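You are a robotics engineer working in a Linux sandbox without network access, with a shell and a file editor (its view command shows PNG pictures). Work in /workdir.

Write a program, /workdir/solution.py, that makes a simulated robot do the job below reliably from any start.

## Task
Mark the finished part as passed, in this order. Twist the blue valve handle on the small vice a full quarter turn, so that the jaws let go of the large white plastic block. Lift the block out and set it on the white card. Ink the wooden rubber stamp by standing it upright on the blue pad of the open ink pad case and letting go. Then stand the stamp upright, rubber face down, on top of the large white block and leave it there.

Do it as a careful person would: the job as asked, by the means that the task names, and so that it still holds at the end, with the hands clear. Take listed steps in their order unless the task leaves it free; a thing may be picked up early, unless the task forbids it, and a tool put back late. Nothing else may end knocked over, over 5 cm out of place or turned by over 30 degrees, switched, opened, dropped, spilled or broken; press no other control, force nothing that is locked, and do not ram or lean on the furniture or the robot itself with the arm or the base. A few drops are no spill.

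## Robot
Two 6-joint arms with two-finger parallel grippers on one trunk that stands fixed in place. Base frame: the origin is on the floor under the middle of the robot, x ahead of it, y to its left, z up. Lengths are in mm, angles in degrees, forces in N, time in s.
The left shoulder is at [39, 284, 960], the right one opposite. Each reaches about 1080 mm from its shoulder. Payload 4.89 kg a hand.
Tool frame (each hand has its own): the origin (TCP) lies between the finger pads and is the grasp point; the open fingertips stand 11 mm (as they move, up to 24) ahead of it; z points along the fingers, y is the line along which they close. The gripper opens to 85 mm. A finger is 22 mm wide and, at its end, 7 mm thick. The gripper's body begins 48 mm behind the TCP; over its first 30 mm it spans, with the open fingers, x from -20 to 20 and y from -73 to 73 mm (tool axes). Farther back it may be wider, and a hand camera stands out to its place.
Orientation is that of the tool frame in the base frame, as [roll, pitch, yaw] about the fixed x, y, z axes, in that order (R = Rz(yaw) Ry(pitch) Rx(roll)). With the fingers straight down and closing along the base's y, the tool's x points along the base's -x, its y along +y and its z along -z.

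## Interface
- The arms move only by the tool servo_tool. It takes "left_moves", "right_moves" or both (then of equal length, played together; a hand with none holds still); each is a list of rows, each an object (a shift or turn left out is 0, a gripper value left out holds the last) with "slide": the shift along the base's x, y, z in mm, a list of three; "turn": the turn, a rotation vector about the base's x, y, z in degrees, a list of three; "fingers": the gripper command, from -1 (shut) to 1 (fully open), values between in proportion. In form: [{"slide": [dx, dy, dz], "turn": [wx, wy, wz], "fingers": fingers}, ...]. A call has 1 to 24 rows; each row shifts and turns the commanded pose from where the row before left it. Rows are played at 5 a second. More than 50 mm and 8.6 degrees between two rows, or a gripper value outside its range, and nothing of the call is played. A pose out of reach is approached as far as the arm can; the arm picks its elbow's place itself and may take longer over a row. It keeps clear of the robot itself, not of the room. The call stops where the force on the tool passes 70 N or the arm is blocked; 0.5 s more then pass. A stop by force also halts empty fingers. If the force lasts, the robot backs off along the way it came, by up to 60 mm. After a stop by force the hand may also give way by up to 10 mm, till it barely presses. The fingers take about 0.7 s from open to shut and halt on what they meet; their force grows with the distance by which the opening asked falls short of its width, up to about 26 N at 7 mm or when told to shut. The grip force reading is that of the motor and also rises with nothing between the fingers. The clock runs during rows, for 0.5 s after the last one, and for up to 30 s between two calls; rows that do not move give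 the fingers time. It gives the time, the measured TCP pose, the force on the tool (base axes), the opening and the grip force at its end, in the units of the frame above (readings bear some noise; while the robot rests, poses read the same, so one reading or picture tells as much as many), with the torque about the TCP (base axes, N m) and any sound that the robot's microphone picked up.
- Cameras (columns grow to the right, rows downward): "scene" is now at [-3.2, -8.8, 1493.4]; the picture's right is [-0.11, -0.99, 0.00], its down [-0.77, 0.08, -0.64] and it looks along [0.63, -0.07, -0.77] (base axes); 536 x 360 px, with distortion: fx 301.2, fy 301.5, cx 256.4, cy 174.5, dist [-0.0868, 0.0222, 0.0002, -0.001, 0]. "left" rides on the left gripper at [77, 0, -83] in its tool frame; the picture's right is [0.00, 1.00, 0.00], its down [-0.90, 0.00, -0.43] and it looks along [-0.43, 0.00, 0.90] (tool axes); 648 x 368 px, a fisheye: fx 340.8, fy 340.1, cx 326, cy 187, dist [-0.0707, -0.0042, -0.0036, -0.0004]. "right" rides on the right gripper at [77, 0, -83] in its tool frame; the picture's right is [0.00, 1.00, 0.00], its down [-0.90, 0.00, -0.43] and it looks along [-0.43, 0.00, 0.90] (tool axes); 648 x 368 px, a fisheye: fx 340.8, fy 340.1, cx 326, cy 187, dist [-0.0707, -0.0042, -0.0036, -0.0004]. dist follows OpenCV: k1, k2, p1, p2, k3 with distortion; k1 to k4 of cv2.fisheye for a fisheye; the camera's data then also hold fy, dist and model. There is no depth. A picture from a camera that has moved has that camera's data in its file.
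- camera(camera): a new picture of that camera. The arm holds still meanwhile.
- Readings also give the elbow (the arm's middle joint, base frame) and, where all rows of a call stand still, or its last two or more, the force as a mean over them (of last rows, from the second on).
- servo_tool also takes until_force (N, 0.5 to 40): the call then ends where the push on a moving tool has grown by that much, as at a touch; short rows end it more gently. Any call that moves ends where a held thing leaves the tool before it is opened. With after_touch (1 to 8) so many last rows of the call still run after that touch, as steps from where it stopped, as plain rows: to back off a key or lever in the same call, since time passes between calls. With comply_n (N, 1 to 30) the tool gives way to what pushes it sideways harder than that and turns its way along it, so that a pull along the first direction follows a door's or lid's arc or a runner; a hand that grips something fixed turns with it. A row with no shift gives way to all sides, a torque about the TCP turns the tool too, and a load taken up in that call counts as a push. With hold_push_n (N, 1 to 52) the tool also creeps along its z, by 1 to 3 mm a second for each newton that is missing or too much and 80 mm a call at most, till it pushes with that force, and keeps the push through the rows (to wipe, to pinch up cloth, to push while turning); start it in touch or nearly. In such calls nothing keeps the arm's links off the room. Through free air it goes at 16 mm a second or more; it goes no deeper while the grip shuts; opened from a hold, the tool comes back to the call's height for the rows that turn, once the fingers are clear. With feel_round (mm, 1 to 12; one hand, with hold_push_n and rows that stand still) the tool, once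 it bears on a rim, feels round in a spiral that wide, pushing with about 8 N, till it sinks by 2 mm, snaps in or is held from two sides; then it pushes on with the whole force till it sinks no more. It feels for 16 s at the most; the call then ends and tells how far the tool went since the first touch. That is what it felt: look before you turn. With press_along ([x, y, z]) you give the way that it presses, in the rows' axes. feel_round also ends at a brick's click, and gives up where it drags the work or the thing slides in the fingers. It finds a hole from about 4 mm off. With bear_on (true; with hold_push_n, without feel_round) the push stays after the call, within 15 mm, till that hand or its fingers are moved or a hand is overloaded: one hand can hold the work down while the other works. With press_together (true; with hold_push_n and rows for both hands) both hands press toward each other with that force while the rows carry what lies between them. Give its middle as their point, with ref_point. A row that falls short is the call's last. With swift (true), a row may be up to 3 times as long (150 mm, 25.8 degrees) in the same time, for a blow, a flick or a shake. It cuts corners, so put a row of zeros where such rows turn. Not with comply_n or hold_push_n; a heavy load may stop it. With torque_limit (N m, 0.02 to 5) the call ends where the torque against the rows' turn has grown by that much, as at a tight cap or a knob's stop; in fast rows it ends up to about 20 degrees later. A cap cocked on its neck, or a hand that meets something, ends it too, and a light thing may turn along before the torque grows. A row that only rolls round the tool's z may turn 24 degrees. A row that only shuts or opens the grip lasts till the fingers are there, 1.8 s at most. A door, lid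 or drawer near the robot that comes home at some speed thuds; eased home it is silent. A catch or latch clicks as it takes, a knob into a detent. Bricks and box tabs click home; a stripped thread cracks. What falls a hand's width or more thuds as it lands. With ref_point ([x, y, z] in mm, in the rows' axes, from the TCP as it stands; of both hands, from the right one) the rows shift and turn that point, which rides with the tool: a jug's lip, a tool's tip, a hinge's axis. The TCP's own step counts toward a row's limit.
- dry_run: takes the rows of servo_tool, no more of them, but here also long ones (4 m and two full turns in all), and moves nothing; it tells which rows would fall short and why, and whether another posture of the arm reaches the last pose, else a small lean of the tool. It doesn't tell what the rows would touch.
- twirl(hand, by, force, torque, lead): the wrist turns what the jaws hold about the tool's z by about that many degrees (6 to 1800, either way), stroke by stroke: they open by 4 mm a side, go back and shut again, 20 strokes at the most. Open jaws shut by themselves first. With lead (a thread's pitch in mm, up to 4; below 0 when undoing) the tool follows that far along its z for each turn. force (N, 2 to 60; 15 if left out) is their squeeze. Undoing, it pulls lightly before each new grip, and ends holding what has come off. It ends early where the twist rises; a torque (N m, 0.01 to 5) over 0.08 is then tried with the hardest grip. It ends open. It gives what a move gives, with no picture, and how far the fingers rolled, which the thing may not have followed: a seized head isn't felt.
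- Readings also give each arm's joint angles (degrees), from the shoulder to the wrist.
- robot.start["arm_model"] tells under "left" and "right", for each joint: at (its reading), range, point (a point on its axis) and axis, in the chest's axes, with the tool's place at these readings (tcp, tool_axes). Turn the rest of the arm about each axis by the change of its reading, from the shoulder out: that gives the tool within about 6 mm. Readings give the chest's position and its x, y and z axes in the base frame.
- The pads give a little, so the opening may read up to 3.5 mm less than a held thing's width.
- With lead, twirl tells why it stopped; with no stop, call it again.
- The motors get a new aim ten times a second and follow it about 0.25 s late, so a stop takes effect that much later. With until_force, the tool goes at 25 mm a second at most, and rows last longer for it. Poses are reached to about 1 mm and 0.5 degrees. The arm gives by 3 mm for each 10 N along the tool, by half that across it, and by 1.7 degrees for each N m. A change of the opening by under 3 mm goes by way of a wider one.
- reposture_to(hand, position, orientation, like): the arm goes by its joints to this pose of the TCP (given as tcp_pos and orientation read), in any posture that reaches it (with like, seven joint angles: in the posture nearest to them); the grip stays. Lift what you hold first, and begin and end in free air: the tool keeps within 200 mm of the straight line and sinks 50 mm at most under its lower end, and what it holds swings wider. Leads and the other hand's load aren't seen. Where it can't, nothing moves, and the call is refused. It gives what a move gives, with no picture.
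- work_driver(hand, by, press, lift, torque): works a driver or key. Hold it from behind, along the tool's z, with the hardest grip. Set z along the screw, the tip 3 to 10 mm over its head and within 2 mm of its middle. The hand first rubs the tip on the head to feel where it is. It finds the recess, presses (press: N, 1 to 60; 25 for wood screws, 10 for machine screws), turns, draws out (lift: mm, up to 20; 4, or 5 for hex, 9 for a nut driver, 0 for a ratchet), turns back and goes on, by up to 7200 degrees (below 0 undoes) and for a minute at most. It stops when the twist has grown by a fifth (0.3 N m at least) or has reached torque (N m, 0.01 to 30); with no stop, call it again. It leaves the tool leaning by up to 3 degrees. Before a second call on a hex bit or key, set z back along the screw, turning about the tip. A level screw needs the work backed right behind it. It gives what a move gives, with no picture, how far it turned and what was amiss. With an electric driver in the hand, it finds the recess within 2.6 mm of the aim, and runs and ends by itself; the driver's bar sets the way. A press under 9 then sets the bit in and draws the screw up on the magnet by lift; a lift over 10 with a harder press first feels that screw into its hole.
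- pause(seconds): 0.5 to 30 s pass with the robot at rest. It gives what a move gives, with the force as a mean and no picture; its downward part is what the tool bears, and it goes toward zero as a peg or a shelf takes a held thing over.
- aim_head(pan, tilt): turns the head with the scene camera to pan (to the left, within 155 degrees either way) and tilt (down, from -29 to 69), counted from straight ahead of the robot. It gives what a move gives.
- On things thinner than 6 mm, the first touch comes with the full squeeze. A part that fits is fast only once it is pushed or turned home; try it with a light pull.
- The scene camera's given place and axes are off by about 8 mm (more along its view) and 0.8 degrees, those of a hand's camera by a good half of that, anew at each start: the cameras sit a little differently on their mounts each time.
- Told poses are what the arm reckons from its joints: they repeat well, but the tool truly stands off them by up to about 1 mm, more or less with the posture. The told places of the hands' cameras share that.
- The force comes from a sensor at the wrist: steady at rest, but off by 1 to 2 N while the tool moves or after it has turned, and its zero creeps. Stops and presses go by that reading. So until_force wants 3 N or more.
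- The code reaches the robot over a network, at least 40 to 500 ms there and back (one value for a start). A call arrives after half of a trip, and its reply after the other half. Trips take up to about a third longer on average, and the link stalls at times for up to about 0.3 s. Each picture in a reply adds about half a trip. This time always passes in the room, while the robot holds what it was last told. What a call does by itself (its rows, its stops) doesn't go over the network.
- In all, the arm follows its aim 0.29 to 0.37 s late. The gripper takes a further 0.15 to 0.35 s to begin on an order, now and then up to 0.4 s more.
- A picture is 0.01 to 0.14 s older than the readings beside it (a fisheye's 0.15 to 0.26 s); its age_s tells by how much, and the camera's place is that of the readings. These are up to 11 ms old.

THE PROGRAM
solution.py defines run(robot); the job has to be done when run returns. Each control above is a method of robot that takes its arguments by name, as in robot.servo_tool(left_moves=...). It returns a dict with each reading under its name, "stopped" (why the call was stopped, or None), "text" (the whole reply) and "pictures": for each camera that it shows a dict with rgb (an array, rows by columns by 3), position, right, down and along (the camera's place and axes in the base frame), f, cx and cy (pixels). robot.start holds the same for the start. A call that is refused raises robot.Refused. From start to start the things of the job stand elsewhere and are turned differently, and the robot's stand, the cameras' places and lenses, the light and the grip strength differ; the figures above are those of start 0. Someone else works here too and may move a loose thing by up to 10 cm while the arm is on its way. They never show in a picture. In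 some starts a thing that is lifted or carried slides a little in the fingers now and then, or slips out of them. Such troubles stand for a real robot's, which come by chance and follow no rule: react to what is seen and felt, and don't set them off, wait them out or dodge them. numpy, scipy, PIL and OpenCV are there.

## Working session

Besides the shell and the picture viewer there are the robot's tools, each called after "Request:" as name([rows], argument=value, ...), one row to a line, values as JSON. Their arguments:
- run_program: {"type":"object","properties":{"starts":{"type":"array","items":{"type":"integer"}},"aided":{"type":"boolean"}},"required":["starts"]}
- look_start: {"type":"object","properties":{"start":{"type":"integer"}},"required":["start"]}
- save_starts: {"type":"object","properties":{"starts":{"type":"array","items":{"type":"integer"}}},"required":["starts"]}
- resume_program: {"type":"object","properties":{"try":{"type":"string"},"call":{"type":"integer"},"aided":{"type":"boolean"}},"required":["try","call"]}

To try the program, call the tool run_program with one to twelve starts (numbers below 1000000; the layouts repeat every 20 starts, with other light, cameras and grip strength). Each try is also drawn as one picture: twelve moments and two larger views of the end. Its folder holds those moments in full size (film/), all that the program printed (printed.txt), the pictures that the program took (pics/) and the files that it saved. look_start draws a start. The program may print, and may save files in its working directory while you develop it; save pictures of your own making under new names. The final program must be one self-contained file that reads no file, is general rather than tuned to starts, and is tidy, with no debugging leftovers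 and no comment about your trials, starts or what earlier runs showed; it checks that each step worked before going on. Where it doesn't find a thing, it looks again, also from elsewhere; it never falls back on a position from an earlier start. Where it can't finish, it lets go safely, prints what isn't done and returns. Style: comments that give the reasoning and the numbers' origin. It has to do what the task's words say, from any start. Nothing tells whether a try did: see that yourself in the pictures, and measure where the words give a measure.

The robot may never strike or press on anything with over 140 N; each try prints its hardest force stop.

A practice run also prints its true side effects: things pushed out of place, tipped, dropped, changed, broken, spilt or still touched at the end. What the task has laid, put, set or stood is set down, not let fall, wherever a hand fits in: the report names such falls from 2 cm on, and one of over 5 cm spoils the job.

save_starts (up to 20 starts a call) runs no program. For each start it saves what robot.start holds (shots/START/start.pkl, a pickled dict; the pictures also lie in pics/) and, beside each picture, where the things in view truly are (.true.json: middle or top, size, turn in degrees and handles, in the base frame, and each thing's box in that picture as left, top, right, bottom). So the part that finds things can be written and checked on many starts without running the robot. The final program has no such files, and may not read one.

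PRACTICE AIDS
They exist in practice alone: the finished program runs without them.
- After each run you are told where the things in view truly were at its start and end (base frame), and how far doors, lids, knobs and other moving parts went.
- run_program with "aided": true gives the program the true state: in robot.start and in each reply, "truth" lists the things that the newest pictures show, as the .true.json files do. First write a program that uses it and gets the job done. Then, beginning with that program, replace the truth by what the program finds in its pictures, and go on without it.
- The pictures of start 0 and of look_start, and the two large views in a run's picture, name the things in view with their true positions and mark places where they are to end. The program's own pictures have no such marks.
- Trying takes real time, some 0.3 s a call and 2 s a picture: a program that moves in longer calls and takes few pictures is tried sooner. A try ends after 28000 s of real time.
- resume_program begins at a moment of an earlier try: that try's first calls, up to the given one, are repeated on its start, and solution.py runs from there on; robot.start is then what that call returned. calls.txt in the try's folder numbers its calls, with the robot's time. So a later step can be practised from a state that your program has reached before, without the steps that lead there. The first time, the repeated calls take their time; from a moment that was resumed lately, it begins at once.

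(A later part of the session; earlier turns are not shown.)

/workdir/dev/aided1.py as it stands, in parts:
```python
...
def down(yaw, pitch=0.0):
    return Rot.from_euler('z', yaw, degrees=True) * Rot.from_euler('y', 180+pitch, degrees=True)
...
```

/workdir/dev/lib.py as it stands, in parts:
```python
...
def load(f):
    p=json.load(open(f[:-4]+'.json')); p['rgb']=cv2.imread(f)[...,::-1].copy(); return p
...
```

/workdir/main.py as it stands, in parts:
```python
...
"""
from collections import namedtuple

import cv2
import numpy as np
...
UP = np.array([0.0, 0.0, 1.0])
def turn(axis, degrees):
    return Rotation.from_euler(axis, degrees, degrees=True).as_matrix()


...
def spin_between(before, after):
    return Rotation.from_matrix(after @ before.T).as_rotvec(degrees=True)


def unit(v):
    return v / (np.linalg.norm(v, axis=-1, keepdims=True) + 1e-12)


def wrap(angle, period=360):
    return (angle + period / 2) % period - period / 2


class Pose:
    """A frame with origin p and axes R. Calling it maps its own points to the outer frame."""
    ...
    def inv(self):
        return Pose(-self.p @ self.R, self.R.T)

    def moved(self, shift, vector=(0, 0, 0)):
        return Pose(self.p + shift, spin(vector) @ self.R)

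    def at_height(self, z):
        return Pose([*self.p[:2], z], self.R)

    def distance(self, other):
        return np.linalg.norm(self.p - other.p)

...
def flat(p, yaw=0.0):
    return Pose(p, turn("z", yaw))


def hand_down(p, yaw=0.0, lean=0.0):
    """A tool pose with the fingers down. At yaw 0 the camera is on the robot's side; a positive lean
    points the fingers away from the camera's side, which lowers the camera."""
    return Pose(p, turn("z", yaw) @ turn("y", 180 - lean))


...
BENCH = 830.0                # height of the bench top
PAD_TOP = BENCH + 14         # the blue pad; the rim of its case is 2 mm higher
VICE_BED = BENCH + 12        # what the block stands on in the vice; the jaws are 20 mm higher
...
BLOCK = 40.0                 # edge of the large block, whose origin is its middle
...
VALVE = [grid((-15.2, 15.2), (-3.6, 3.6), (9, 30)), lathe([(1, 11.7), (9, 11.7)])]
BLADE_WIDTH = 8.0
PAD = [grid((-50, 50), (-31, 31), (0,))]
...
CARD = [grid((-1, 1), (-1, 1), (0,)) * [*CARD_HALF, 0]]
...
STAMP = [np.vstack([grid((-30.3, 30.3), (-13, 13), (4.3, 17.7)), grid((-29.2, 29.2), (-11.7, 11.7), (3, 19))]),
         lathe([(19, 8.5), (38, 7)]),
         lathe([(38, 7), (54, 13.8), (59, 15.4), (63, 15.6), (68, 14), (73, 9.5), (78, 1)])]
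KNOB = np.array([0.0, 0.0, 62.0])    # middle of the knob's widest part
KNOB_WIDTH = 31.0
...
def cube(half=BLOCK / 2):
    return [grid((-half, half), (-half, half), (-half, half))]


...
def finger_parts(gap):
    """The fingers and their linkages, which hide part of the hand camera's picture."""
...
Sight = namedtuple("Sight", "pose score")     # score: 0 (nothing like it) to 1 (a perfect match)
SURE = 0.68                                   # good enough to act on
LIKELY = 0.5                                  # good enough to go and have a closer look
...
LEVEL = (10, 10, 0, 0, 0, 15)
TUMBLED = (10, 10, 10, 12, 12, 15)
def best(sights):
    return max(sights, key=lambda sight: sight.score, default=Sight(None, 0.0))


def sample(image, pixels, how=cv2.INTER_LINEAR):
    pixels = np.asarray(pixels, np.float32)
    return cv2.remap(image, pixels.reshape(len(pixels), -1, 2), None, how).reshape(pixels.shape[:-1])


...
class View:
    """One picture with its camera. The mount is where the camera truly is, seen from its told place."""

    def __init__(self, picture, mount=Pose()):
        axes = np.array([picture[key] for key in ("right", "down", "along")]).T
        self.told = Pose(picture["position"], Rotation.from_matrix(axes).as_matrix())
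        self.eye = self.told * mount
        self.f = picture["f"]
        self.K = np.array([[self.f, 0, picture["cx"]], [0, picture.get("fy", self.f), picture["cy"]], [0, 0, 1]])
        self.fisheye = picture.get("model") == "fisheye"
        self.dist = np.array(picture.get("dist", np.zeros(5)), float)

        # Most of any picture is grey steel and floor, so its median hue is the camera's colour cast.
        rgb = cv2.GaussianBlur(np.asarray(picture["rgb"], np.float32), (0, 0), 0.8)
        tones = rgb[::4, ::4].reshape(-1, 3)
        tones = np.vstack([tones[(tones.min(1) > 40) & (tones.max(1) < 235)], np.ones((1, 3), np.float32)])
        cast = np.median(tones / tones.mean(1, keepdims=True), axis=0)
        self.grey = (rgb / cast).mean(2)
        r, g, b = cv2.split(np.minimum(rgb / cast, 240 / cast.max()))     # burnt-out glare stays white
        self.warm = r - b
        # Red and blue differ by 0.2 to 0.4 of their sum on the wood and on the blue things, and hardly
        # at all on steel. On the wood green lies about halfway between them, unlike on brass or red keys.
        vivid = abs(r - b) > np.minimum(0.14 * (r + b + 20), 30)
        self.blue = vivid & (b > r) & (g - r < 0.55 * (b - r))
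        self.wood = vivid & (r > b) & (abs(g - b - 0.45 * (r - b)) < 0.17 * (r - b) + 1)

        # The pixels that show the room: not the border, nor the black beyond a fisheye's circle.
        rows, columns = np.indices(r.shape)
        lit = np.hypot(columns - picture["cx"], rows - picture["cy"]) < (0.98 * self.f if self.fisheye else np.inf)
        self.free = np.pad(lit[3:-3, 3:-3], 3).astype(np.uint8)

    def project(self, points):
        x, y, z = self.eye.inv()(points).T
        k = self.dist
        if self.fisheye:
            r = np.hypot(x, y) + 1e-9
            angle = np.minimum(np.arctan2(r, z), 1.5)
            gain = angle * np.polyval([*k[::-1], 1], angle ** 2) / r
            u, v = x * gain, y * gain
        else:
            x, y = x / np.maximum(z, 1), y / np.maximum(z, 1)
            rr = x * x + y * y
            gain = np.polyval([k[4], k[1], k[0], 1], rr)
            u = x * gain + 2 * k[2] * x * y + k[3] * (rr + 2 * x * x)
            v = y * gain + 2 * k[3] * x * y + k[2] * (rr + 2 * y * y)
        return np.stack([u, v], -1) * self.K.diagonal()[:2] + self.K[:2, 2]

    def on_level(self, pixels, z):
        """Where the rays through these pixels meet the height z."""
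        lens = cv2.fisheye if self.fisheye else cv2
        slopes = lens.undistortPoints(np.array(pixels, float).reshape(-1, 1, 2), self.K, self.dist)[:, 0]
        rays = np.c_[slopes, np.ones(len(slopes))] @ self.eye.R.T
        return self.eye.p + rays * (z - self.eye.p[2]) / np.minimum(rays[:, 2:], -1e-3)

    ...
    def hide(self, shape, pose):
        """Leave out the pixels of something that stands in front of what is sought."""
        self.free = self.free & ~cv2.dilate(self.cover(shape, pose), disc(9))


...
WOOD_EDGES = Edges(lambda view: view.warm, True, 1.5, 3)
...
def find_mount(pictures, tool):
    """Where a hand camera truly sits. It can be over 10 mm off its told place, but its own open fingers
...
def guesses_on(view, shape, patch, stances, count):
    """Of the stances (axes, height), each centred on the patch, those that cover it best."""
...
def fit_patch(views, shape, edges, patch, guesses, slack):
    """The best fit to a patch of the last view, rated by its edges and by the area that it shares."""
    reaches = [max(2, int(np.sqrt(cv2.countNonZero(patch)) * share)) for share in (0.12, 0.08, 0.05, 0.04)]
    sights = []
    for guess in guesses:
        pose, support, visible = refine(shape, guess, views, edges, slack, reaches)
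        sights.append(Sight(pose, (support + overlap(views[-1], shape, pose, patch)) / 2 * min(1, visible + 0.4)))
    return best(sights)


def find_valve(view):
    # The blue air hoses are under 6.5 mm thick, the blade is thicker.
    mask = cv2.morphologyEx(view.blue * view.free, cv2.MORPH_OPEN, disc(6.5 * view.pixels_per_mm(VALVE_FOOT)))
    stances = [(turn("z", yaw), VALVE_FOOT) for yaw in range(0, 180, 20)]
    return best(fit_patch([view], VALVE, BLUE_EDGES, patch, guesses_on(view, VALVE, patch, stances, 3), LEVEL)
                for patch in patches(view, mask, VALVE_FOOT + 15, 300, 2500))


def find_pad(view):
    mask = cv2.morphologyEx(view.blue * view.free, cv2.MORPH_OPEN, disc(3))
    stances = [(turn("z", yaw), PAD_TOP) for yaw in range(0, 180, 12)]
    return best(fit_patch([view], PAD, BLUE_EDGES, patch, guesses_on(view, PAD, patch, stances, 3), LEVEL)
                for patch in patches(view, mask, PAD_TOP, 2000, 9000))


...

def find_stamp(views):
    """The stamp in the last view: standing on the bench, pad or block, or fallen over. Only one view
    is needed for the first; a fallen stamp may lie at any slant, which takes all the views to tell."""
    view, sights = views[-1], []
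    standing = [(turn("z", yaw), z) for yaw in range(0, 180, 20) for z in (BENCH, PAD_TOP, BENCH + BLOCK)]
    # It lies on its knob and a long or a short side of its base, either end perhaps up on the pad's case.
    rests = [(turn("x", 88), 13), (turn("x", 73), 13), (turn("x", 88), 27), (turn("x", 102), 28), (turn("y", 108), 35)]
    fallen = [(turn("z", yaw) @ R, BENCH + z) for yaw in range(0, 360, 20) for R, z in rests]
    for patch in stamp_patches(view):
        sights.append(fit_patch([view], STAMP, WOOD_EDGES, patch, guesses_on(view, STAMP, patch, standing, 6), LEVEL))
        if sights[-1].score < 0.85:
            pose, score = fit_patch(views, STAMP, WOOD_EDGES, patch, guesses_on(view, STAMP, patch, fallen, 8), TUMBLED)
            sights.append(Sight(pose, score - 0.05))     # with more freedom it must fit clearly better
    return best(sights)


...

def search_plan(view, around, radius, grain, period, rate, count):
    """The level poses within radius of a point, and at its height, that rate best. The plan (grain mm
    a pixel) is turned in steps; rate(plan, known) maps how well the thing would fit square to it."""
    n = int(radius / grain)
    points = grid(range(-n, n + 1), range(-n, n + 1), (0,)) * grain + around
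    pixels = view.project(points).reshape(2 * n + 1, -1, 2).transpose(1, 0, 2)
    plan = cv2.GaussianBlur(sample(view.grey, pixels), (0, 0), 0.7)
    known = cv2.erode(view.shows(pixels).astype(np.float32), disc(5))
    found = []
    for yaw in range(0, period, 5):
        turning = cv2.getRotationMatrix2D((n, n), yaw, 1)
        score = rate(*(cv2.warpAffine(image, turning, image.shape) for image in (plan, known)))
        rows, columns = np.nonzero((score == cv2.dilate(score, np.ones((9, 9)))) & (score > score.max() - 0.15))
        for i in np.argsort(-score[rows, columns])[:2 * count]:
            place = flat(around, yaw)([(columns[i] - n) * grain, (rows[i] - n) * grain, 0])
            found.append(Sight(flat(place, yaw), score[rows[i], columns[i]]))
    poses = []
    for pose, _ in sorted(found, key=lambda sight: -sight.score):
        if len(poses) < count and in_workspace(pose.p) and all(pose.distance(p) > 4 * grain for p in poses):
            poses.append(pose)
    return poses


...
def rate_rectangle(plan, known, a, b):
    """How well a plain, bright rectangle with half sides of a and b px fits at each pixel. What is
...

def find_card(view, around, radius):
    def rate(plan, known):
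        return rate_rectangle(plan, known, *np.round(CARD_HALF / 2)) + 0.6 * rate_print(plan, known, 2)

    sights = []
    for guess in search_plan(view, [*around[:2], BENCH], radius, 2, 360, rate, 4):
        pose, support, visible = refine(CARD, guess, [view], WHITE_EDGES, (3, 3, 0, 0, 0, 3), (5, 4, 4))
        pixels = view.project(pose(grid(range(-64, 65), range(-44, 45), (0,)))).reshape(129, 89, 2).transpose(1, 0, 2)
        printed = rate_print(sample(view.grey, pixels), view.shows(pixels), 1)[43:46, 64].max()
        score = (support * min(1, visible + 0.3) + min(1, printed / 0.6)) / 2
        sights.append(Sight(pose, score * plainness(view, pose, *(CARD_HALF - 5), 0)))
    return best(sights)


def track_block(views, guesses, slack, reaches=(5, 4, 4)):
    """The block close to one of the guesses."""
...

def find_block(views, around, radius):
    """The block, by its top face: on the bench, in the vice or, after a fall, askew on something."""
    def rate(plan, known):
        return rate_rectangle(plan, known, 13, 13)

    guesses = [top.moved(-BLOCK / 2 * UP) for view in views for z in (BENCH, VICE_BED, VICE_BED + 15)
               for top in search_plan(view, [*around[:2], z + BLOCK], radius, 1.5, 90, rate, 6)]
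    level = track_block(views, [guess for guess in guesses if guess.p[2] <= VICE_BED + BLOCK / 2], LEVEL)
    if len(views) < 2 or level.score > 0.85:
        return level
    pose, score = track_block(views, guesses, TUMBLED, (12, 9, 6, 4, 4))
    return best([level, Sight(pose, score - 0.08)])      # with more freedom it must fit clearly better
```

```bash
cd /workdir && python - <<'E'
s=open('main.py').read()
def rep(a,b,new):
    global s
    i=s.index(a); j=s.index(b,i) if b else len(s)
    s=s[:i]+new+s[j:]
rep('        self.fisheye =','\n        # Most of any','        self.dist = np.array(picture["dist"], float)\n')
s=s.replace('picture.get("fy", self.f)','picture["fy"]')
s=s.replace('(0.98 * self.f if self.fisheye else np.inf)','0.98 * self.f')
s=s.replace("beyond a fisheye's circle","beyond the fisheye's circle")
s=s.replace('"""One picture with its camera. The mount','"""A hand camera\'s picture. The mount')
rep('        k = self.dist\n','    def on_level','''        r = np.hypot(x, y) + 1e-9
        angle = np.minimum(np.arctan2(r, z), 1.5)
        gain = angle * np.polyval([*self.dist[::-1], 1], angle ** 2) / r
        return np.stack([x * gain, y * gain], -1) * self.K.diagonal()[:2] + self.K[:2, 2]

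''')
s=s.replace('''        lens = cv2.fisheye if self.fisheye else cv2
        slopes = lens.undistortPoints''','''        slopes = cv2.fisheye.undistortPoints''')
s=s.replace('''def find_valve(view):
''','''def find_valve(views, _expected):
    view = views[-1]
''').replace('''def find_pad(view):
''','''def find_pad(views, _expected):
    view = views[-1]
''').replace('def find_stamp(views):','def find_stamp(views, expected):')
s=s.replace('''        sights.append(fit_patch([view], STAMP, WOOD_EDGES, patch, guesses_on(view, STAMP, patch, standing, 6), LEVEL))
''','''        guesses = guesses_on(view, STAMP, patch, standing, 6) + levelled(expected, levels)
        sights.append(fit_patch([view], STAMP, WOOD_EDGES, patch, guesses, LEVEL))
''').replace('''    standing = [(turn("z", yaw), z) for yaw in range(0, 180, 20) for z in (BENCH, PAD_TOP, BENCH + BLOCK)]
''','''    levels = (BENCH, PAD_TOP, BENCH + BLOCK)
    standing = [(turn("z", yaw), z) for yaw in range(0, 180, 20) for z in levels]
''')
s=s.replace('''def sample(image''','''def levelled(expected, heights):
    """The expected pose, if there is one, as guesses that stand level at the given heights."""
    return [flat([*expected.p[:2], z], expected.yaw) for z in heights if expected]


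def sample(image''')
s=s.replace('''def search_plan(view, around, radius, grain, period, rate, count):
    """The level poses within radius of a point, and at its height, that rate best. The plan (grain mm
    a pixel) is turned in steps; rate(plan, known) maps how well the thing would fit square to it."""
    n = int(radius / grain)
''','''def search_plan(view, z, grain, period, rate, count):
    """The level poses at the height z that rate best. The plan (grain mm a pixel) is turned in steps;
    rate(plan, known) maps how well the thing would fit square to it."""
    around = view.on_level(view.K[:2, 2], z)[0]
    n = int(1.3 * (view.eye.p[2] - z) / grain)      # farther out the picture is too coarse
''')
s=s.replace('def find_card(view, around, radius):','def find_card(views, expected):').replace('''    sights = []
    for guess in search_plan(view, [*around[:2], BENCH], radius, 2, 360, rate, 4):''','''    view, sights = views[-1], []
    for guess in search_plan(view, BENCH, 2, 360, rate, 4) + levelled(expected, [BENCH]):''')
rep('def find_block(views, around',None,'''def find_block(views, expected):
    """The block, by its top face: on the bench, in the vice or, after a fall, askew on something."""
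    def rate(plan, known):
        return rate_rectangle(plan, known, 13, 13)

    heights = np.array([BENCH, VICE_BED]) + BLOCK / 2
    unmoved = track_block(views[-1:], levelled(expected, heights), LEVEL)
    if unmoved.score > 0.75:
        return unmoved
    guesses = [top.moved(-BLOCK / 2 * UP) for view in views for z in (BENCH, VICE_BED, VICE_BED + 15)
               for top in search_plan(view, z + BLOCK, 1.5, 90, rate, 6)]
    level = track_block(views, [guess for guess in guesses if guess.p[2] <= heights[1]], LEVEL)
    if len(views) < 2 or level.score > 0.85:
        return best([unmoved, level])
    pose, score = track_block(views, guesses, TUMBLED, (12, 9, 6, 4, 4))
    return best([unmoved, level, Sight(pose, score - 0.08)])      # with more freedom it must fit clearly better


# --------------------------------------------------------------------------------------------------
# The arms
# --------------------------------------------------------------------------------------------------

OPEN = 85.0
CARRY = BENCH + 45       # a load's underside clears the jaws and the block here, yet has not far to fall
LOOK = BENCH + 130       # the TCP at a close look: the fingertips clear the stamp on its pad


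class Trouble(Exception):
    """A step did not work out. It is taken up again, or the earlier step redo is."""

    def __init__(self, text, redo=None):
        super().__init__(text)
        self.redo = redo


class Thing:
    """One of the job's things, and where it was last seen or held."""

    def __init__(self, name, shape, find):
        self.name, self.shape, self.find, self.pose = name, shape, find, None

    def heights(self, pose):
        return pose(np.vstack(self.shape))[:, 2]


class Arm:
    def __init__(self, robot, side):
        self.robot, self.side, self.reply = robot, side, robot.start
        self.outward = 1 if side == "left" else -1
        self.rest = hand_down([430, 520 * self.outward, 1150])       # out of the other arm's way
        self.finger_pictures = [robot.start["pictures"][side]]
        self.mount = Sight(Pose(), 0.0)
        self.opening = OPEN      # as last asked for
        self.load = None         # the Thing in the fingers
        self.hold = None         # its pose in the tool frame
        self.trail = []          # the poses that it was carried through

    @property
    def pose(self):
        return Pose(self.reply[f"{self.side}_tcp_pos"], turn("xyz", self.reply[f"{self.side}_orientation"]))

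    @property
    def gap(self):
        return self.reply[f"{self.side}_finger_gap"]

    def wrist(self, p, z):
        """For the TCP at p and the fingers along z: how far upper arm and forearm are stretched, and the
        tool's axes with the last joint at zero. The lengths are those of the robot's arm_model."""
        wrist = p - 242 * z - [60, 420 * self.outward, 960]
        heading = np.arctan2(wrist[1], wrist[0]) + self.outward * np.arcsin(133 / max(np.hypot(*wrist[:2]), 133))
        across = np.array([-np.sin(heading), np.cos(heading), 0])
        link = unit(np.cross(z, across))
        return np.linalg.norm(wrist - 100 * link + 133 * self.outward * across), np.c_[-link, np.cross(link, z), z]

    def posture(self, pose):
        """The arm's stretch and the last joint's angle at a tool pose."""
        stretch, neutral = self.wrist(pose.p, pose.R[:, 2])
        return stretch, Pose(R=neutral.T @ pose.R).yaw

    def effort(self, *poses):
        """How awkward the worst of the poses is; infinite close to the limits of 817 mm and 175 degrees."""
        return max(stretch / 300 + abs(roll) / 120 if 200 < stretch < 812 and abs(roll) < 168 else np.inf
                   for stretch, roll in map(self.posture, poses))

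    def play(self, rows, **limits):
        """One servo call. Tells whether it was stopped, and raises Trouble if the load has gone."""
        self.reply = self.robot.servo_tool(**{f"{self.side}_moves": rows}, **limits)
        stopped = self.reply["stopped"] or ""
        if self.load:
            self.load.pose = self.pose * self.hold
            if "left the tool" in stopped or self.gap < self.held_gap - 4:
                name = self.load.name
                self.reply = self.robot.pause(seconds=1)      # time for the fingers to shut, if they are empty
                if self.gap < 4:
                    self.load = None
                raise Trouble(f"the {name} slipped in the fingers")
        return bool(stopped)

    def way(self, goal, shares):
        """Poses at these shares of the way to a goal. The last joint turns evenly, so that it never
        crosses its stop, and a load's underside rises or sinks evenly however the load is turned."""
        start, poses = self.pose, []
        rolls = self.posture(start)[1], self.posture(goal)[1]
        for share in shares:
            p = start.p + share * (goal.p - start.p)
            z = unit(start.R[:, 2] + share * (goal.R[:, 2] - start.R[:, 2]))
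            pose = Pose(p, self.wrist(p, z)[1] @ turn("z", np.interp(share, (0, 1), rolls)))
            if self.load:
                pose = self.lifted(pose, np.interp(share, (0, 1), (self.underside(start), self.underside(goal))))
            poses.append(pose)
        return poses

    def underside(self, pose):
        return self.load.heights(pose * self.hold).min()

    def lifted(self, pose, z):
        """The tool pose above or below this one that has the load's underside at the height z."""
        return pose.moved((z - self.underside(pose)) * UP)

    def move(self, goal):
        """Go to a pose through free air, easing in and out, and come to rest there."""
        def steps(poses):
            return [(b.p - a.p, spin_between(a.R, b.R)) for a, b in zip(poses, poses[1:])]

        # A row may take 50 mm and 8.6 degrees; loads go slower. Eased rows peak at 1.5 times their mean.
        rate = max(max(np.linalg.norm(shift) / (30 if self.load else 46), np.linalg.norm(vector) / 7.8)
                   for shift, vector in steps(self.way(goal, np.linspace(0, 1, 21))))
        count = 1.5 * 20 * rate + 1
        legs = int(np.ceil(count / 22))
        t = np.linspace(0, 1, int(np.ceil(count / legs)) + 1)
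        for poses in [self.way(goal, (leg + t * t * (3 - 2 * t)) / legs) for leg in range(legs)]:
            rows = [{"slide": shift.tolist(), "turn": vector.tolist()} for shift, vector in steps(poses)]
            if self.play(rows + [{}, {}]):       # the arm lags by two rows
                raise Trouble(f"the {self.side} arm was stopped on its way")
        if self.pose.distance(goal) > 8:
            raise Trouble(f"the {self.side} arm fell short of its goal")

    def feel(self, shift, force, pace):
        """Shift the tool, by pace mm a row, until it meets the given force. Tells whether it did."""
        count = min(24, int(np.linalg.norm(shift) / pace) + 1)
        return self.play([{"slide": (shift / count).tolist()}] * count, until_force=force)

    def set_fingers(self, opening):
        if opening != self.opening:
            self.opening = opening
            self.play([{"fingers": 2 * opening / OPEN - 1}, {}, {}])

    def look(self):
        picture = self.robot.camera(camera=self.side)["pictures"][self.side]
        if self.mount.score < 0.9 and self.gap > OPEN - 1:
            self.finger_pictures.append(picture)
            self.mount = best([self.mount, find_mount(self.finger_pictures[-3:], self.pose)])
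        view = View(picture, self.mount.pose)
        view.hide(finger_parts(self.gap), self.pose)
        return view

    def grasp(self, thing, pose, width):
        """Come down along the fingers, with 12 mm to spare on either side, and shut them on a thing."""
        self.move(pose * Pose([0, 0, -48]))
        self.set_fingers(width + 24)
        if self.feel(pose.p - self.pose.p, 6, 4):
            if self.pose.distance(pose) > 5:
                raise Trouble(f"something is in the way of the fingers at the {thing.name}")
            self.move(self.pose.moved(2 * UP))      # deep enough; lift the tips off what they met
        self.set_fingers(0)
        if abs(self.gap - width) > 4.5:             # the pads give by up to 3.5 mm
            raise Trouble(f"the fingers did not get hold of the {thing.name}")

    def pick(self, thing, pose, width):
        self.grasp(thing, pose, width)
        self.load, self.hold, self.held_gap, self.trail = thing, self.pose.inv() * thing.pose, self.gap, []
        if self.feel(10 * UP, 12, 5):               # it weighs under 1 N
            self.load = None
            raise Trouble(f"the {thing.name} is stuck")
        self.carry(self.lifted(self.pose, max(CARRY, self.underside(self.pose))))

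    def carry(self, pose):
        self.trail.append(pose)
        self.move(pose)

    def withdraw(self):
        """Let go, draw the fingers back along their length, and only then open them all the way."""
        self.load = None
        if self.opening == 0 and self.gap > 3:
            self.set_fingers(min(OPEN, self.gap + 24))
        if self.pose.p[2] < LOOK - 15:
            self.move(self.pose * Pose([0, 0, -55]))
        self.set_fingers(OPEN)

    def put_back(self):
        """Take the load, if any, back the way it came and lower it until it stands."""
        with suppress(Trouble):
            while self.load and self.trail:
                self.move(self.trail.pop())
            while self.load and self.underside(self.pose) > BENCH - 5 and not self.feel(-30 * UP, 4, 2):
                pass


# --------------------------------------------------------------------------------------------------
# The job
# --------------------------------------------------------------------------------------------------

# Where else to look from: beside and above the first place, but never nearer to the control box behind
# the vice; then from high up over all of the bench that the hands reach.
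SIDESTEPS = [(0, 0, 0), (-20, 70, 10), (-20, -70, 10), (-60, 0, 80)]
OVERVIEWS = [hand_down([x, y, BENCH + 240]) for x in (540, 730) for y in (-300, -120, 70, 260, 440)]


def quarter_turns(pose, step=90):
    return [pose * flat([0, 0, 0], yaw) for yaw in range(0, 360, step)]


def block_grasps(block):
    """The fingers take the upper half of two sides, above the vice's jaws. A lean adds to the reach."""
    return [pose * hand_down([0, 0, 26], 0, lean) for pose in quarter_turns(block) for lean in (0, 25)]


def stamp_grasps(stamp):
    """The fingers close on the knob along the base's length, the way in which the stamp tips least."""
    knob = stamp(KNOB)
    if stamp.tilt < 35:
        return [stamp * hand_down(KNOB, yaw, lean) for yaw in (90, -90) for lean in (0, 30)]
    # A fallen stamp is taken at a slant from beyond its knob, so that the hand slants the other way when
    # the stamp is upright. The knob goes near the fingertips, which then just clear what it lies on.
    heading = np.degrees(np.arctan2(stamp.R[1, 2], stamp.R[0, 2]))
    return [hand_down(knob + 2.5 * UP, heading + skew, lean - stamp.tilt) * Pose([0, 0, -11])
            for skew in (0, 13, -13) for lean in (45, 55)]


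def margin(inner, outer):
    """How far the foot of one thing stays inside the outline of the flat thing under it."""
    corners = (outer.pose.inv() * inner.pose)(inner.shape[0])
    return (outer.shape[0].max(0) - abs(corners))[:, :2].min()


class Job:
    def __init__(self, robot):
        self.robot = robot
        self.arms = [Arm(robot, "left"), Arm(robot, "right")]
        self.arm = None          # the arm at work; the other one rests
        self.valve = Thing("valve handle", VALVE, find_valve)
        self.card = Thing("card", CARD, find_card)
        self.pad = Thing("ink pad", PAD, find_pad)
        self.block = Thing("block", cube(), find_block)
        self.stamp = Thing("stamp", STAMP, find_stamp)
        self.shut_yaw = None     # of the valve's blade before it is turned
        self.tried_grasps = []

    # Getting about and looking

    def travel(self, arm, goal):
        """Take an empty hand to a pose: first up, then across, then down."""
        if arm is not self.arm:
            other = next(other for other in self.arms if other is not arm)
            self.arm = other
            self.travel(other, other.rest)
            self.arm = arm
        height = np.clip(max(arm.pose.p[2], goal.p[2]), LOOK, LOOK + 40)
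        far = np.linalg.norm((goal.p - arm.pose.p)[:2]) > 20
        for pose in (arm.pose, goal):
            if far and pose.p[2] < height - 12 and arm.effort(pose.at_height(height)) < np.inf:
                arm.move(pose.at_height(height))
        arm.move(goal)

    def look_for(self, thing, views):
        """Add a view from where the hand is, less what stands in front of the thing, and find it."""
        views.append(self.arm.look())
        for other in (self.stamp, self.block):
            if other is thing:
                break
            if other.pose:
                views[-1].hide(other.shape, other.pose)
        return thing.find(views[-2:], thing.pose)

    def close_looks(self, pose):
        height = max(LOOK, self.stamp.heights(self.stamp.pose).max() + 40 if self.stamp.pose else 0)
        return [hand_down([*pose.p[:2], height]).moved(step) for step in SIDESTEPS]

    def locate(self, thing, arm):
        """Find a thing with an empty hand, by the given arm wherever that reaches. It counts as found
        when a clear, close look agrees with a look from elsewhere or with where it was left."""
        near = thing.pose or hand_down([600, 200 * arm.outward, BENCH])
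        stops = sorted(OVERVIEWS, key=near.distance)
        leads = [thing.pose] if thing.pose else []
        stops[:0] = self.close_looks(thing.pose) if leads else []
        claims, views = list(leads), []
        while stops:
            stop = stops.pop(0)
            chosen = min(self.arms, key=lambda other: other.effort(stop) + 2 * (other is not arm))
            if chosen.effort(stop) == np.inf:
                continue
            self.travel(chosen, stop)
            pose, score = self.look_for(thing, views)
            if score < LIKELY:
                continue
            close = np.linalg.norm((pose.p - stop.p)[:2]) < 110 and stop not in OVERVIEWS
            if score > SURE and close and any(pose.distance(claim) < 8 for claim in claims):
                thing.pose = pose
                return pose
            claims.append(pose)
            if len(leads) < 5 and all(np.linalg.norm((pose.p - lead.p)[:2]) > 35 for lead in leads):
                leads.append(pose)
                stops[:0] = self.close_looks(pose)
        raise Trouble(f"the {thing.name} is nowhere to be seen")

    # Taking a thing and standing it on another

    def pick(self, thing, grasps, width, goals):
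        """Take a thing by the arm and the grasp that can most easily bring it to one of the goals."""
        def cost(option):
            arm, grasp = option
            tools = [goal * thing.pose.inv() * grasp for goal in goals]
            slant = sum(1 + pose.R[2, 2] + abs(pose.R[2, 1]) for pose in (grasp, tools[0]))
            tried = sum(grasp.distance(old) < 15 and abs(grasp.R[:, 1] @ old.R[:, 1]) > 0.99
                        for old in self.tried_grasps)
            return (arm.effort(grasp, grasp * Pose([0, 0, -55]), grasp.moved(45 * UP))
                    + min(arm.effort(tool, tool * Pose([0, 0, -55]), tool.moved(45 * UP)) for tool in tools)
                    + 10 * slant + 4 * tried + 1.5 * (arm is not self.arm))

        arm = self.arm
        for _ in self.arms:      # the last look is to be that of the hand that grips
            self.locate(thing, arm)
            arm, grasp = min(((arm, grasp) for arm in self.arms for grasp in grasps(thing.pose)), key=cost)
            if cost((arm, grasp)) == np.inf:
                return False
            if arm is self.arm:
                break
        self.travel(arm, grasp * Pose([0, 0, -48]))
        self.tried_grasps.append(grasp)
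        arm.pick(thing, grasp, width)
        self.tried_grasps.clear()
        return True

    def approach(self, target):
        """Carry the load up to a target and see, past the load, whether that still lies where it did.
        If it is not to be seen from there, the touch and the look after setting down will tell."""
        arm, views, claims = self.arm, [], [target.pose]
        upright = Pose(R=arm.hold.R.T)
        R = turn("z", -(upright * flat([0, 0, 0], 90)).yaw + 90) @ upright.R       # camera towards the robot
        side = np.sign(arm.pose.p[1] - target.pose.p[1] + 1e-3)
        for back, aside in ((20, 85), (0, 135), (40, 50)):
            place = claims[-1].p + [back - 130 * R[0, 2], side * aside, 0]       # a slanted camera looks ahead
            stop = arm.lifted(Pose(place, R), CARRY)
            if arm.effort(stop) == np.inf:
                continue
            arm.carry(stop)
            pose, score = self.look_for(target, views)
            if score > SURE and pose.distance(target.pose) < 130:        # nothing is moved by more than 10 cm
                if any(pose.distance(claim) < 8 for claim in claims):
                    target.pose = pose
                    return
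                claims.append(pose)

    def set_down(self, goals):
        """Stand the load at the handiest of the goals, and let go if it touches down where it should."""
        arm = self.arm
        name, floor = arm.load.name, goals[0].p[2] - (BLOCK / 2 if arm.load is self.block else 0)

        def hover(goal):
            return arm.lifted(goal * arm.hold.inv(), max(CARRY, floor + 18))

        goal = min(goals, key=lambda goal: arm.effort(hover(goal), goal * arm.hold.inv() * Pose([0, 0, -55])))
        if arm.effort(hover(goal)) == np.inf:
            raise Trouble(f"the place for the {name} is now out of this grasp's reach")
        if floor + 18 > CARRY:
            arm.carry(arm.lifted(arm.pose, floor + 18))
        arm.carry(hover(goal))
        if arm.load is self.stamp:      # it may have slid or swung on its round knob
            pose, score = track_stamp(arm.look(), [self.stamp.pose], (3, 3, 5, 8, 8, 10))
            if score > SURE:
                arm.hold = arm.pose.inv() * pose
        tool = goal * arm.hold.inv()
        arm.move(tool.moved(15 * UP))
        # At 2 mm a row the arm's lag adds no more than 10 N to the touch.
        if not arm.feel(-23 * UP, 4, 2) or arm.pose.p[2] - tool.p[2] > 10:
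            raise Trouble(f"the {name} did not touch down at the height that it should")
        thing = arm.load
        arm.withdraw()
        thing.pose = goal

    # The steps

    def open_vice(self):
        """turn the valve handle a quarter turn"""
        valve = self.locate(self.valve, self.arms[1])
        arm = self.arm
        if self.shut_yaw is None:
            self.shut_yaw = valve.yaw
        # The handle opens anticlockwise. The hand turns so that its camera stays away from the control
        # box, and its tips stay 3 mm above the hub.
        arm.grasp(self.valve, hand_down(valve.p + 36 * UP, wrap(valve.yaw + 45, 180) - 45), BLADE_WIDTH)
        # The handle turns with 0.05 N m. Its stop is sought slowly, and up to 12 degrees past where it is due.
        to_go = 45 - wrap(valve.yaw - self.shut_yaw - 45, 180)
        fast = max(0, int(to_go - 12) // 7)
        if not fast or not arm.play([{"turn": [0, 0, 7]}] * fast, torque_limit=0.6):
            arm.play([{"turn": [0, 0, 3]}] * max(1, round((to_go + 12 - 7 * fast) / 3)), torque_limit=0.4)
        arm.withdraw()
        turned = 45 + wrap(self.locate(self.valve, arm).yaw - self.shut_yaw - 45, 180)
        if turned < 84:
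            raise Trouble(f"the valve handle turned by {turned:.0f} degrees only")
        if not self.block.pose:      # the vice is built with its jaws here, seen from the valve
            self.block.pose = flat([*(self.valve.pose.p[:2] + [-50, 85]), VICE_BED + BLOCK / 2])

    def move_block(self):
        """set the block on the card"""
        def goals():
            return quarter_turns(self.card.pose.moved(BLOCK / 2 * UP))

        self.locate(self.card, self.arm)
        if not self.pick(self.block, block_grasps, BLOCK, goals()):
            raise Trouble("no hand can bring the block to the card")
        arm = self.arm
        if self.block.pose.distance(self.valve.pose) < 140:      # out to the front, past valve and cylinder
            arm.carry(arm.pose.moved([-70, 0, 0]))
        self.approach(self.card)
        self.set_down(goals())
        self.check_block()

    def check_block(self):
        block = self.locate(self.block, self.arm)
        self.locate(self.card, self.arm)
        if block.tilt > 8 or margin(self.block, self.card) < 2:
            raise Trouble("the block does not stand on the card", self.move_block)

    def stand_stamp(self, target, goals):
        if not self.pick(self.stamp, stamp_grasps, KNOB_WIDTH, goals()):
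            raise Trouble(f"no hand can bring the stamp to the {target.name}")
        self.approach(target)
        self.set_down(goals())
        stamp = self.locate(self.stamp, self.arm)
        if stamp.tilt > 8 or stamp.distance(goals()[0]) > 8:
            raise Trouble(f"the stamp does not stand upright on the {target.name}")

    def ink_stamp(self):
        """ink the stamp"""
        self.locate(self.pad, self.arms[0])
        self.stand_stamp(self.pad, lambda: quarter_turns(self.pad.pose, 180))
        self.locate(self.pad, self.arm)
        if margin(self.stamp, self.pad) < 0:
            raise Trouble("the stamp is not wholly on the ink pad")

    def stamp_block(self):
        """stand the stamp on the block"""
        self.check_block()
        self.stand_stamp(self.block, lambda: quarter_turns(self.block.pose.moved(BLOCK / 2 * UP)))


def run(robot):
    job = Job(robot)
    steps = [job.open_vice, job.move_block, job.ink_stamp, job.stamp_block]
    done = 0
    for _ in range(10):
        try:
            for step in steps[done:]:
                step()
                done += 1
            break
        except (Trouble, robot.Refused) as trouble:
            print(f"Trouble: {trouble}.")
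            # A stamp that did not get onto the block goes by way of the pad again, which rights it too.
            done = min(done, steps.index(getattr(trouble, "redo", None) or job.ink_stamp))
            with suppress(Trouble, robot.Refused):
                job.arm.put_back()
                job.arm.withdraw()
    with suppress(Trouble, robot.Refused):
        job.travel(job.arm, job.arm.rest)
    print("Not done: " + "; ".join(step.__doc__ for step in steps[done:]) if steps[done:] else "Done.")
''')
s=s.replace('from collections import namedtuple\n','from collections import namedtuple\nfrom contextlib import suppress\n')
open('main.py','w').write(s)
E
cat > dev/hook.py <<'E'


# ---- development only: logging wrapper ----
import pickle as _pk, traceback as _tb
_run = run
_LOG = []; _SHOTS = []; _STATE = {}
def _log(*a): _LOG.append(' '.join(str(x) for x in a))
def _fmt(P): return 'None' if P is None else '%s y%.0f t%.0f' % (np.round(P.p,1).tolist(), P.yaw, P.tilt)
_NAMES={'valve handle':'vice valve','block':'large plastic block','stamp':'rubber stamp','card':'inspection card','ink pad':'ink pad'}
def _true(name):
    for t in (_SHOTS[-1]['truth'] or []):
        if t['name']==_NAMES[name] and (name!='ink pad' or 'top' in t): return t
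def _cmp(name,P):
    t=_true(name)
    if not t or P is None: return ''
    c=np.array(t.get('top',t.get('centre'))); e=P([0,0,{'valve handle':15,'stamp':39}.get(name,0)])-c
    return 'ERR %s yaw %.0f truetilt %s'%(np.round(e,1).tolist(),wrap(P.yaw-t.get('yaw',-t.get('now',0)),90 if name=='block' else 180),t.get('tilt'))
class _Spy:
    def __init__(s,r): s.r=r; s.start=r.start; s.Refused=r.Refused
    def servo_tool(s,**k):
        h='left' if 'left_moves' in k else 'right'; l=s.r.servo_tool(**k); _STATE['n']=_STATE.get('n',0)+1
        _log('  ',_STATE['n'],h[0],len(k[h+'_moves']),{a:b for a,b in k.items() if 'moves' not in a} or '',l['time_s'],l[h+'_tcp_pos'],l[h+'_orientation'],'F',l[h+'_wrist_force'],'Mz',l[h+'_moment'][2],'gap',l[h+'_finger_gap'],l[h+'_finger_force'],'q7',l[h+'_joint angles'][-1],(l['stopped'] or '')[:90]); return l
    def pause(s,**k): _STATE['n']+=1; return s.r.pause(**k)
    def camera(s,camera):
        r=s.r.camera(camera=camera); _STATE['n']=_STATE.get('n',0)+1; _SHOTS.append(dict(cam=camera,pic=r['pictures'][camera],truth=r.get('truth'),n=_STATE['n'],tag='inhand')); return r
_look=Arm.look
def _look2(s):
    v=_look(s); J=_STATE['job']
    _SHOTS[-1].update(mount=(s.mount.pose.p,s.mount.pose.R),read={k:x for k,x in s.reply.items() if k not in('pictures','truth')},load=s.load and s.load.name,
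        things={t.name:(t.pose.p,t.pose.R) for t in (J.valve,J.card,J.pad,J.block,J.stamp) if t.pose}); return v
Arm.look=_look2
_lf=Job.look_for
def _lf2(s,thing,views):
    r=_lf(s,thing,views); _SHOTS[-1].update(tag=thing.name,nviews=len(views))
    _log('LOOK',_STATE['n'],thing.name,'%.2f'%r.score,_fmt(r.pose),_cmp(thing.name,r.pose)); return r
Job.look_for=_lf2
_ts=track_stamp
def track_stamp(view,*a):
    r=_ts(view,*a); _log('INHAND',_STATE['n'],'%.2f'%r.score,_fmt(r.pose),_cmp('stamp',r.pose),'| prior',_cmp('stamp',_STATE['job'].stamp.pose)); return r
_init=Job.__init__
def _init2(s,r): _init(s,r); _STATE['job']=s
Job.__init__=_init2
_ti=Trouble.__init__
def _ti2(s,*a,**k): _ti(s,*a,**k); _log('TROUBLE',_STATE.get('n'),a[0])
Trouble.__init__=_ti2
def run(robot):
    try: _run(_Spy(robot))
    except Exception: _log('EXC',_tb.format_exc()); raise
    finally:
        open('log.txt','w').write('\n'.join(_LOG)+'\n'); _pk.dump(_SHOTS,open('shots.pkl','wb'))
E
cat > dev/build.sh <<'E'
#!/bin/sh
cd /workdir; cat main.py "$@" > solution.py; python -c "import solution"
E
chmod +x dev/build.sh; dev/build.sh dev/hook.py; df -h /workdir | tail -1; free -g | head -2
```

```text
/dev/vda        252G  1.8G   80G   3% /
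               total        used        free      shared  buff/cache   available
Mem:               3           0           3           0           0           3
```

```bash
cd /workdir && python - <<'E'
import pickle,types
from main import *
for i in (0,3,7,12):
    st=pickle.load(open(f'shots/{i}/start.pkl','rb')); r=types.SimpleNamespace(start=st)
    for h in ('left','right'):
        a=Arm(r,h); q=st[h+'_joint angles']; e=np.radians(q[3])
        print(i,h,np.round(a.posture(a.pose),1),round(np.sqrt(425**2+392**2+2*425*392*np.cos(e)),1),q[-1],a.effort(a.rest))
a=Arm(r,'right')
for z in (902,950,960,970): print(z,a.posture(hand_down([900,-145,z]))[0])
E
```

```text
0 left [576.8  -9.1] 576.7 8.9 1.9749964366036385
0 right [616.2  -0.8] 616.0 -0.9 1.9749964366036385
3 left [621.9  -7.8] 622.1 7.7 1.9749964366036385
3 right [532.6 -51.7] 532.3 -51.8 1.9749964366036385
7 left [603.6  -9.3] 603.2 9.1 1.9749964366036385
7 right [580.1  -1.6] 580.2 -1.7 1.9749964366036385
12 left [611.1 -15.5] 610.9 15.4 1.9749964366036385
12 right [573.1   9.1] 573.1 9.1 1.9749964366036385
902 795.380981625604
950 807.8359399851615
960 810.7643960681238
970 813.8052014651353
```

Request:
run_program(starts=[8], aided=true)

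```text
start 8: the program ran to its end; ended at 246 s after 108 calls; force stops 0; side effects: none; picture: runs/005_start8/film.png
truly, at the start (base frame, mm): vice valve middle [900.0, -145.0, 881.0], turned to 90.0 degrees (shut 0.0, open 90.0); large plastic block middle [850.0, -60.0, 862.0], turned -90.0 degrees; inspection card middle [712.0, -100.0, 830.0], turned 82.0 degrees; rubber stamp middle [590.0, 280.0, 869.0], turned -174.0 degrees; ink pad top [735.0, 61.0, 844.0], turned -26.0 degrees
truly, at the end (base frame, mm): vice valve middle [900.0, -145.0, 881.0], turned to -0.0 degrees (shut 0.0, open 90.0); large plastic block middle [713.0, -101.0, 850.0], turned -98.0 degrees; inspection card middle [712.0, -100.0, 830.0], turned 82.0 degrees; rubber stamp middle [711.0, -101.0, 909.0], turned -97.0 degrees; ink pad top [735.0, 61.0, 844.0], turned -26.0 degrees
truly, parts that move: vice valve turns from 0 (shut) to 90 (open) degrees: 90 at the start, -0 to 90 on the way, -0 at the end; vice jaw slides from 0 (shut) to 40 (open) mm: 16.4 at the start, -0 to 16.4 on the way, -0 at the end; scan key slides from 0 (shut) to 4 (open) mm: -0 at the start, -0 to -0 on the way, -0 at the end; index key slides from 0 (shut) to 4 (open) mm: -0 at the start, -0 to -0 on the way, -0 at the end; emergency stop slides from 0 (shut) to 8 (open) mm: 0 at the start, 0 to 0 on the way, 0 at the end; main switch turns from 0 (shut) to 90 (open) degrees: 0 at the start, 0 to 0 on the way, 0 at the end; indexing table turns from 0 (shut) to 36000 (open) degrees: 0 at the start, 0 to 0 on the way, 0 at the end; reset key slides from 0 (shut) to 4 (open) mm: -0 at the start, -0 to -0 on the way, -0 at the end
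Done.
```

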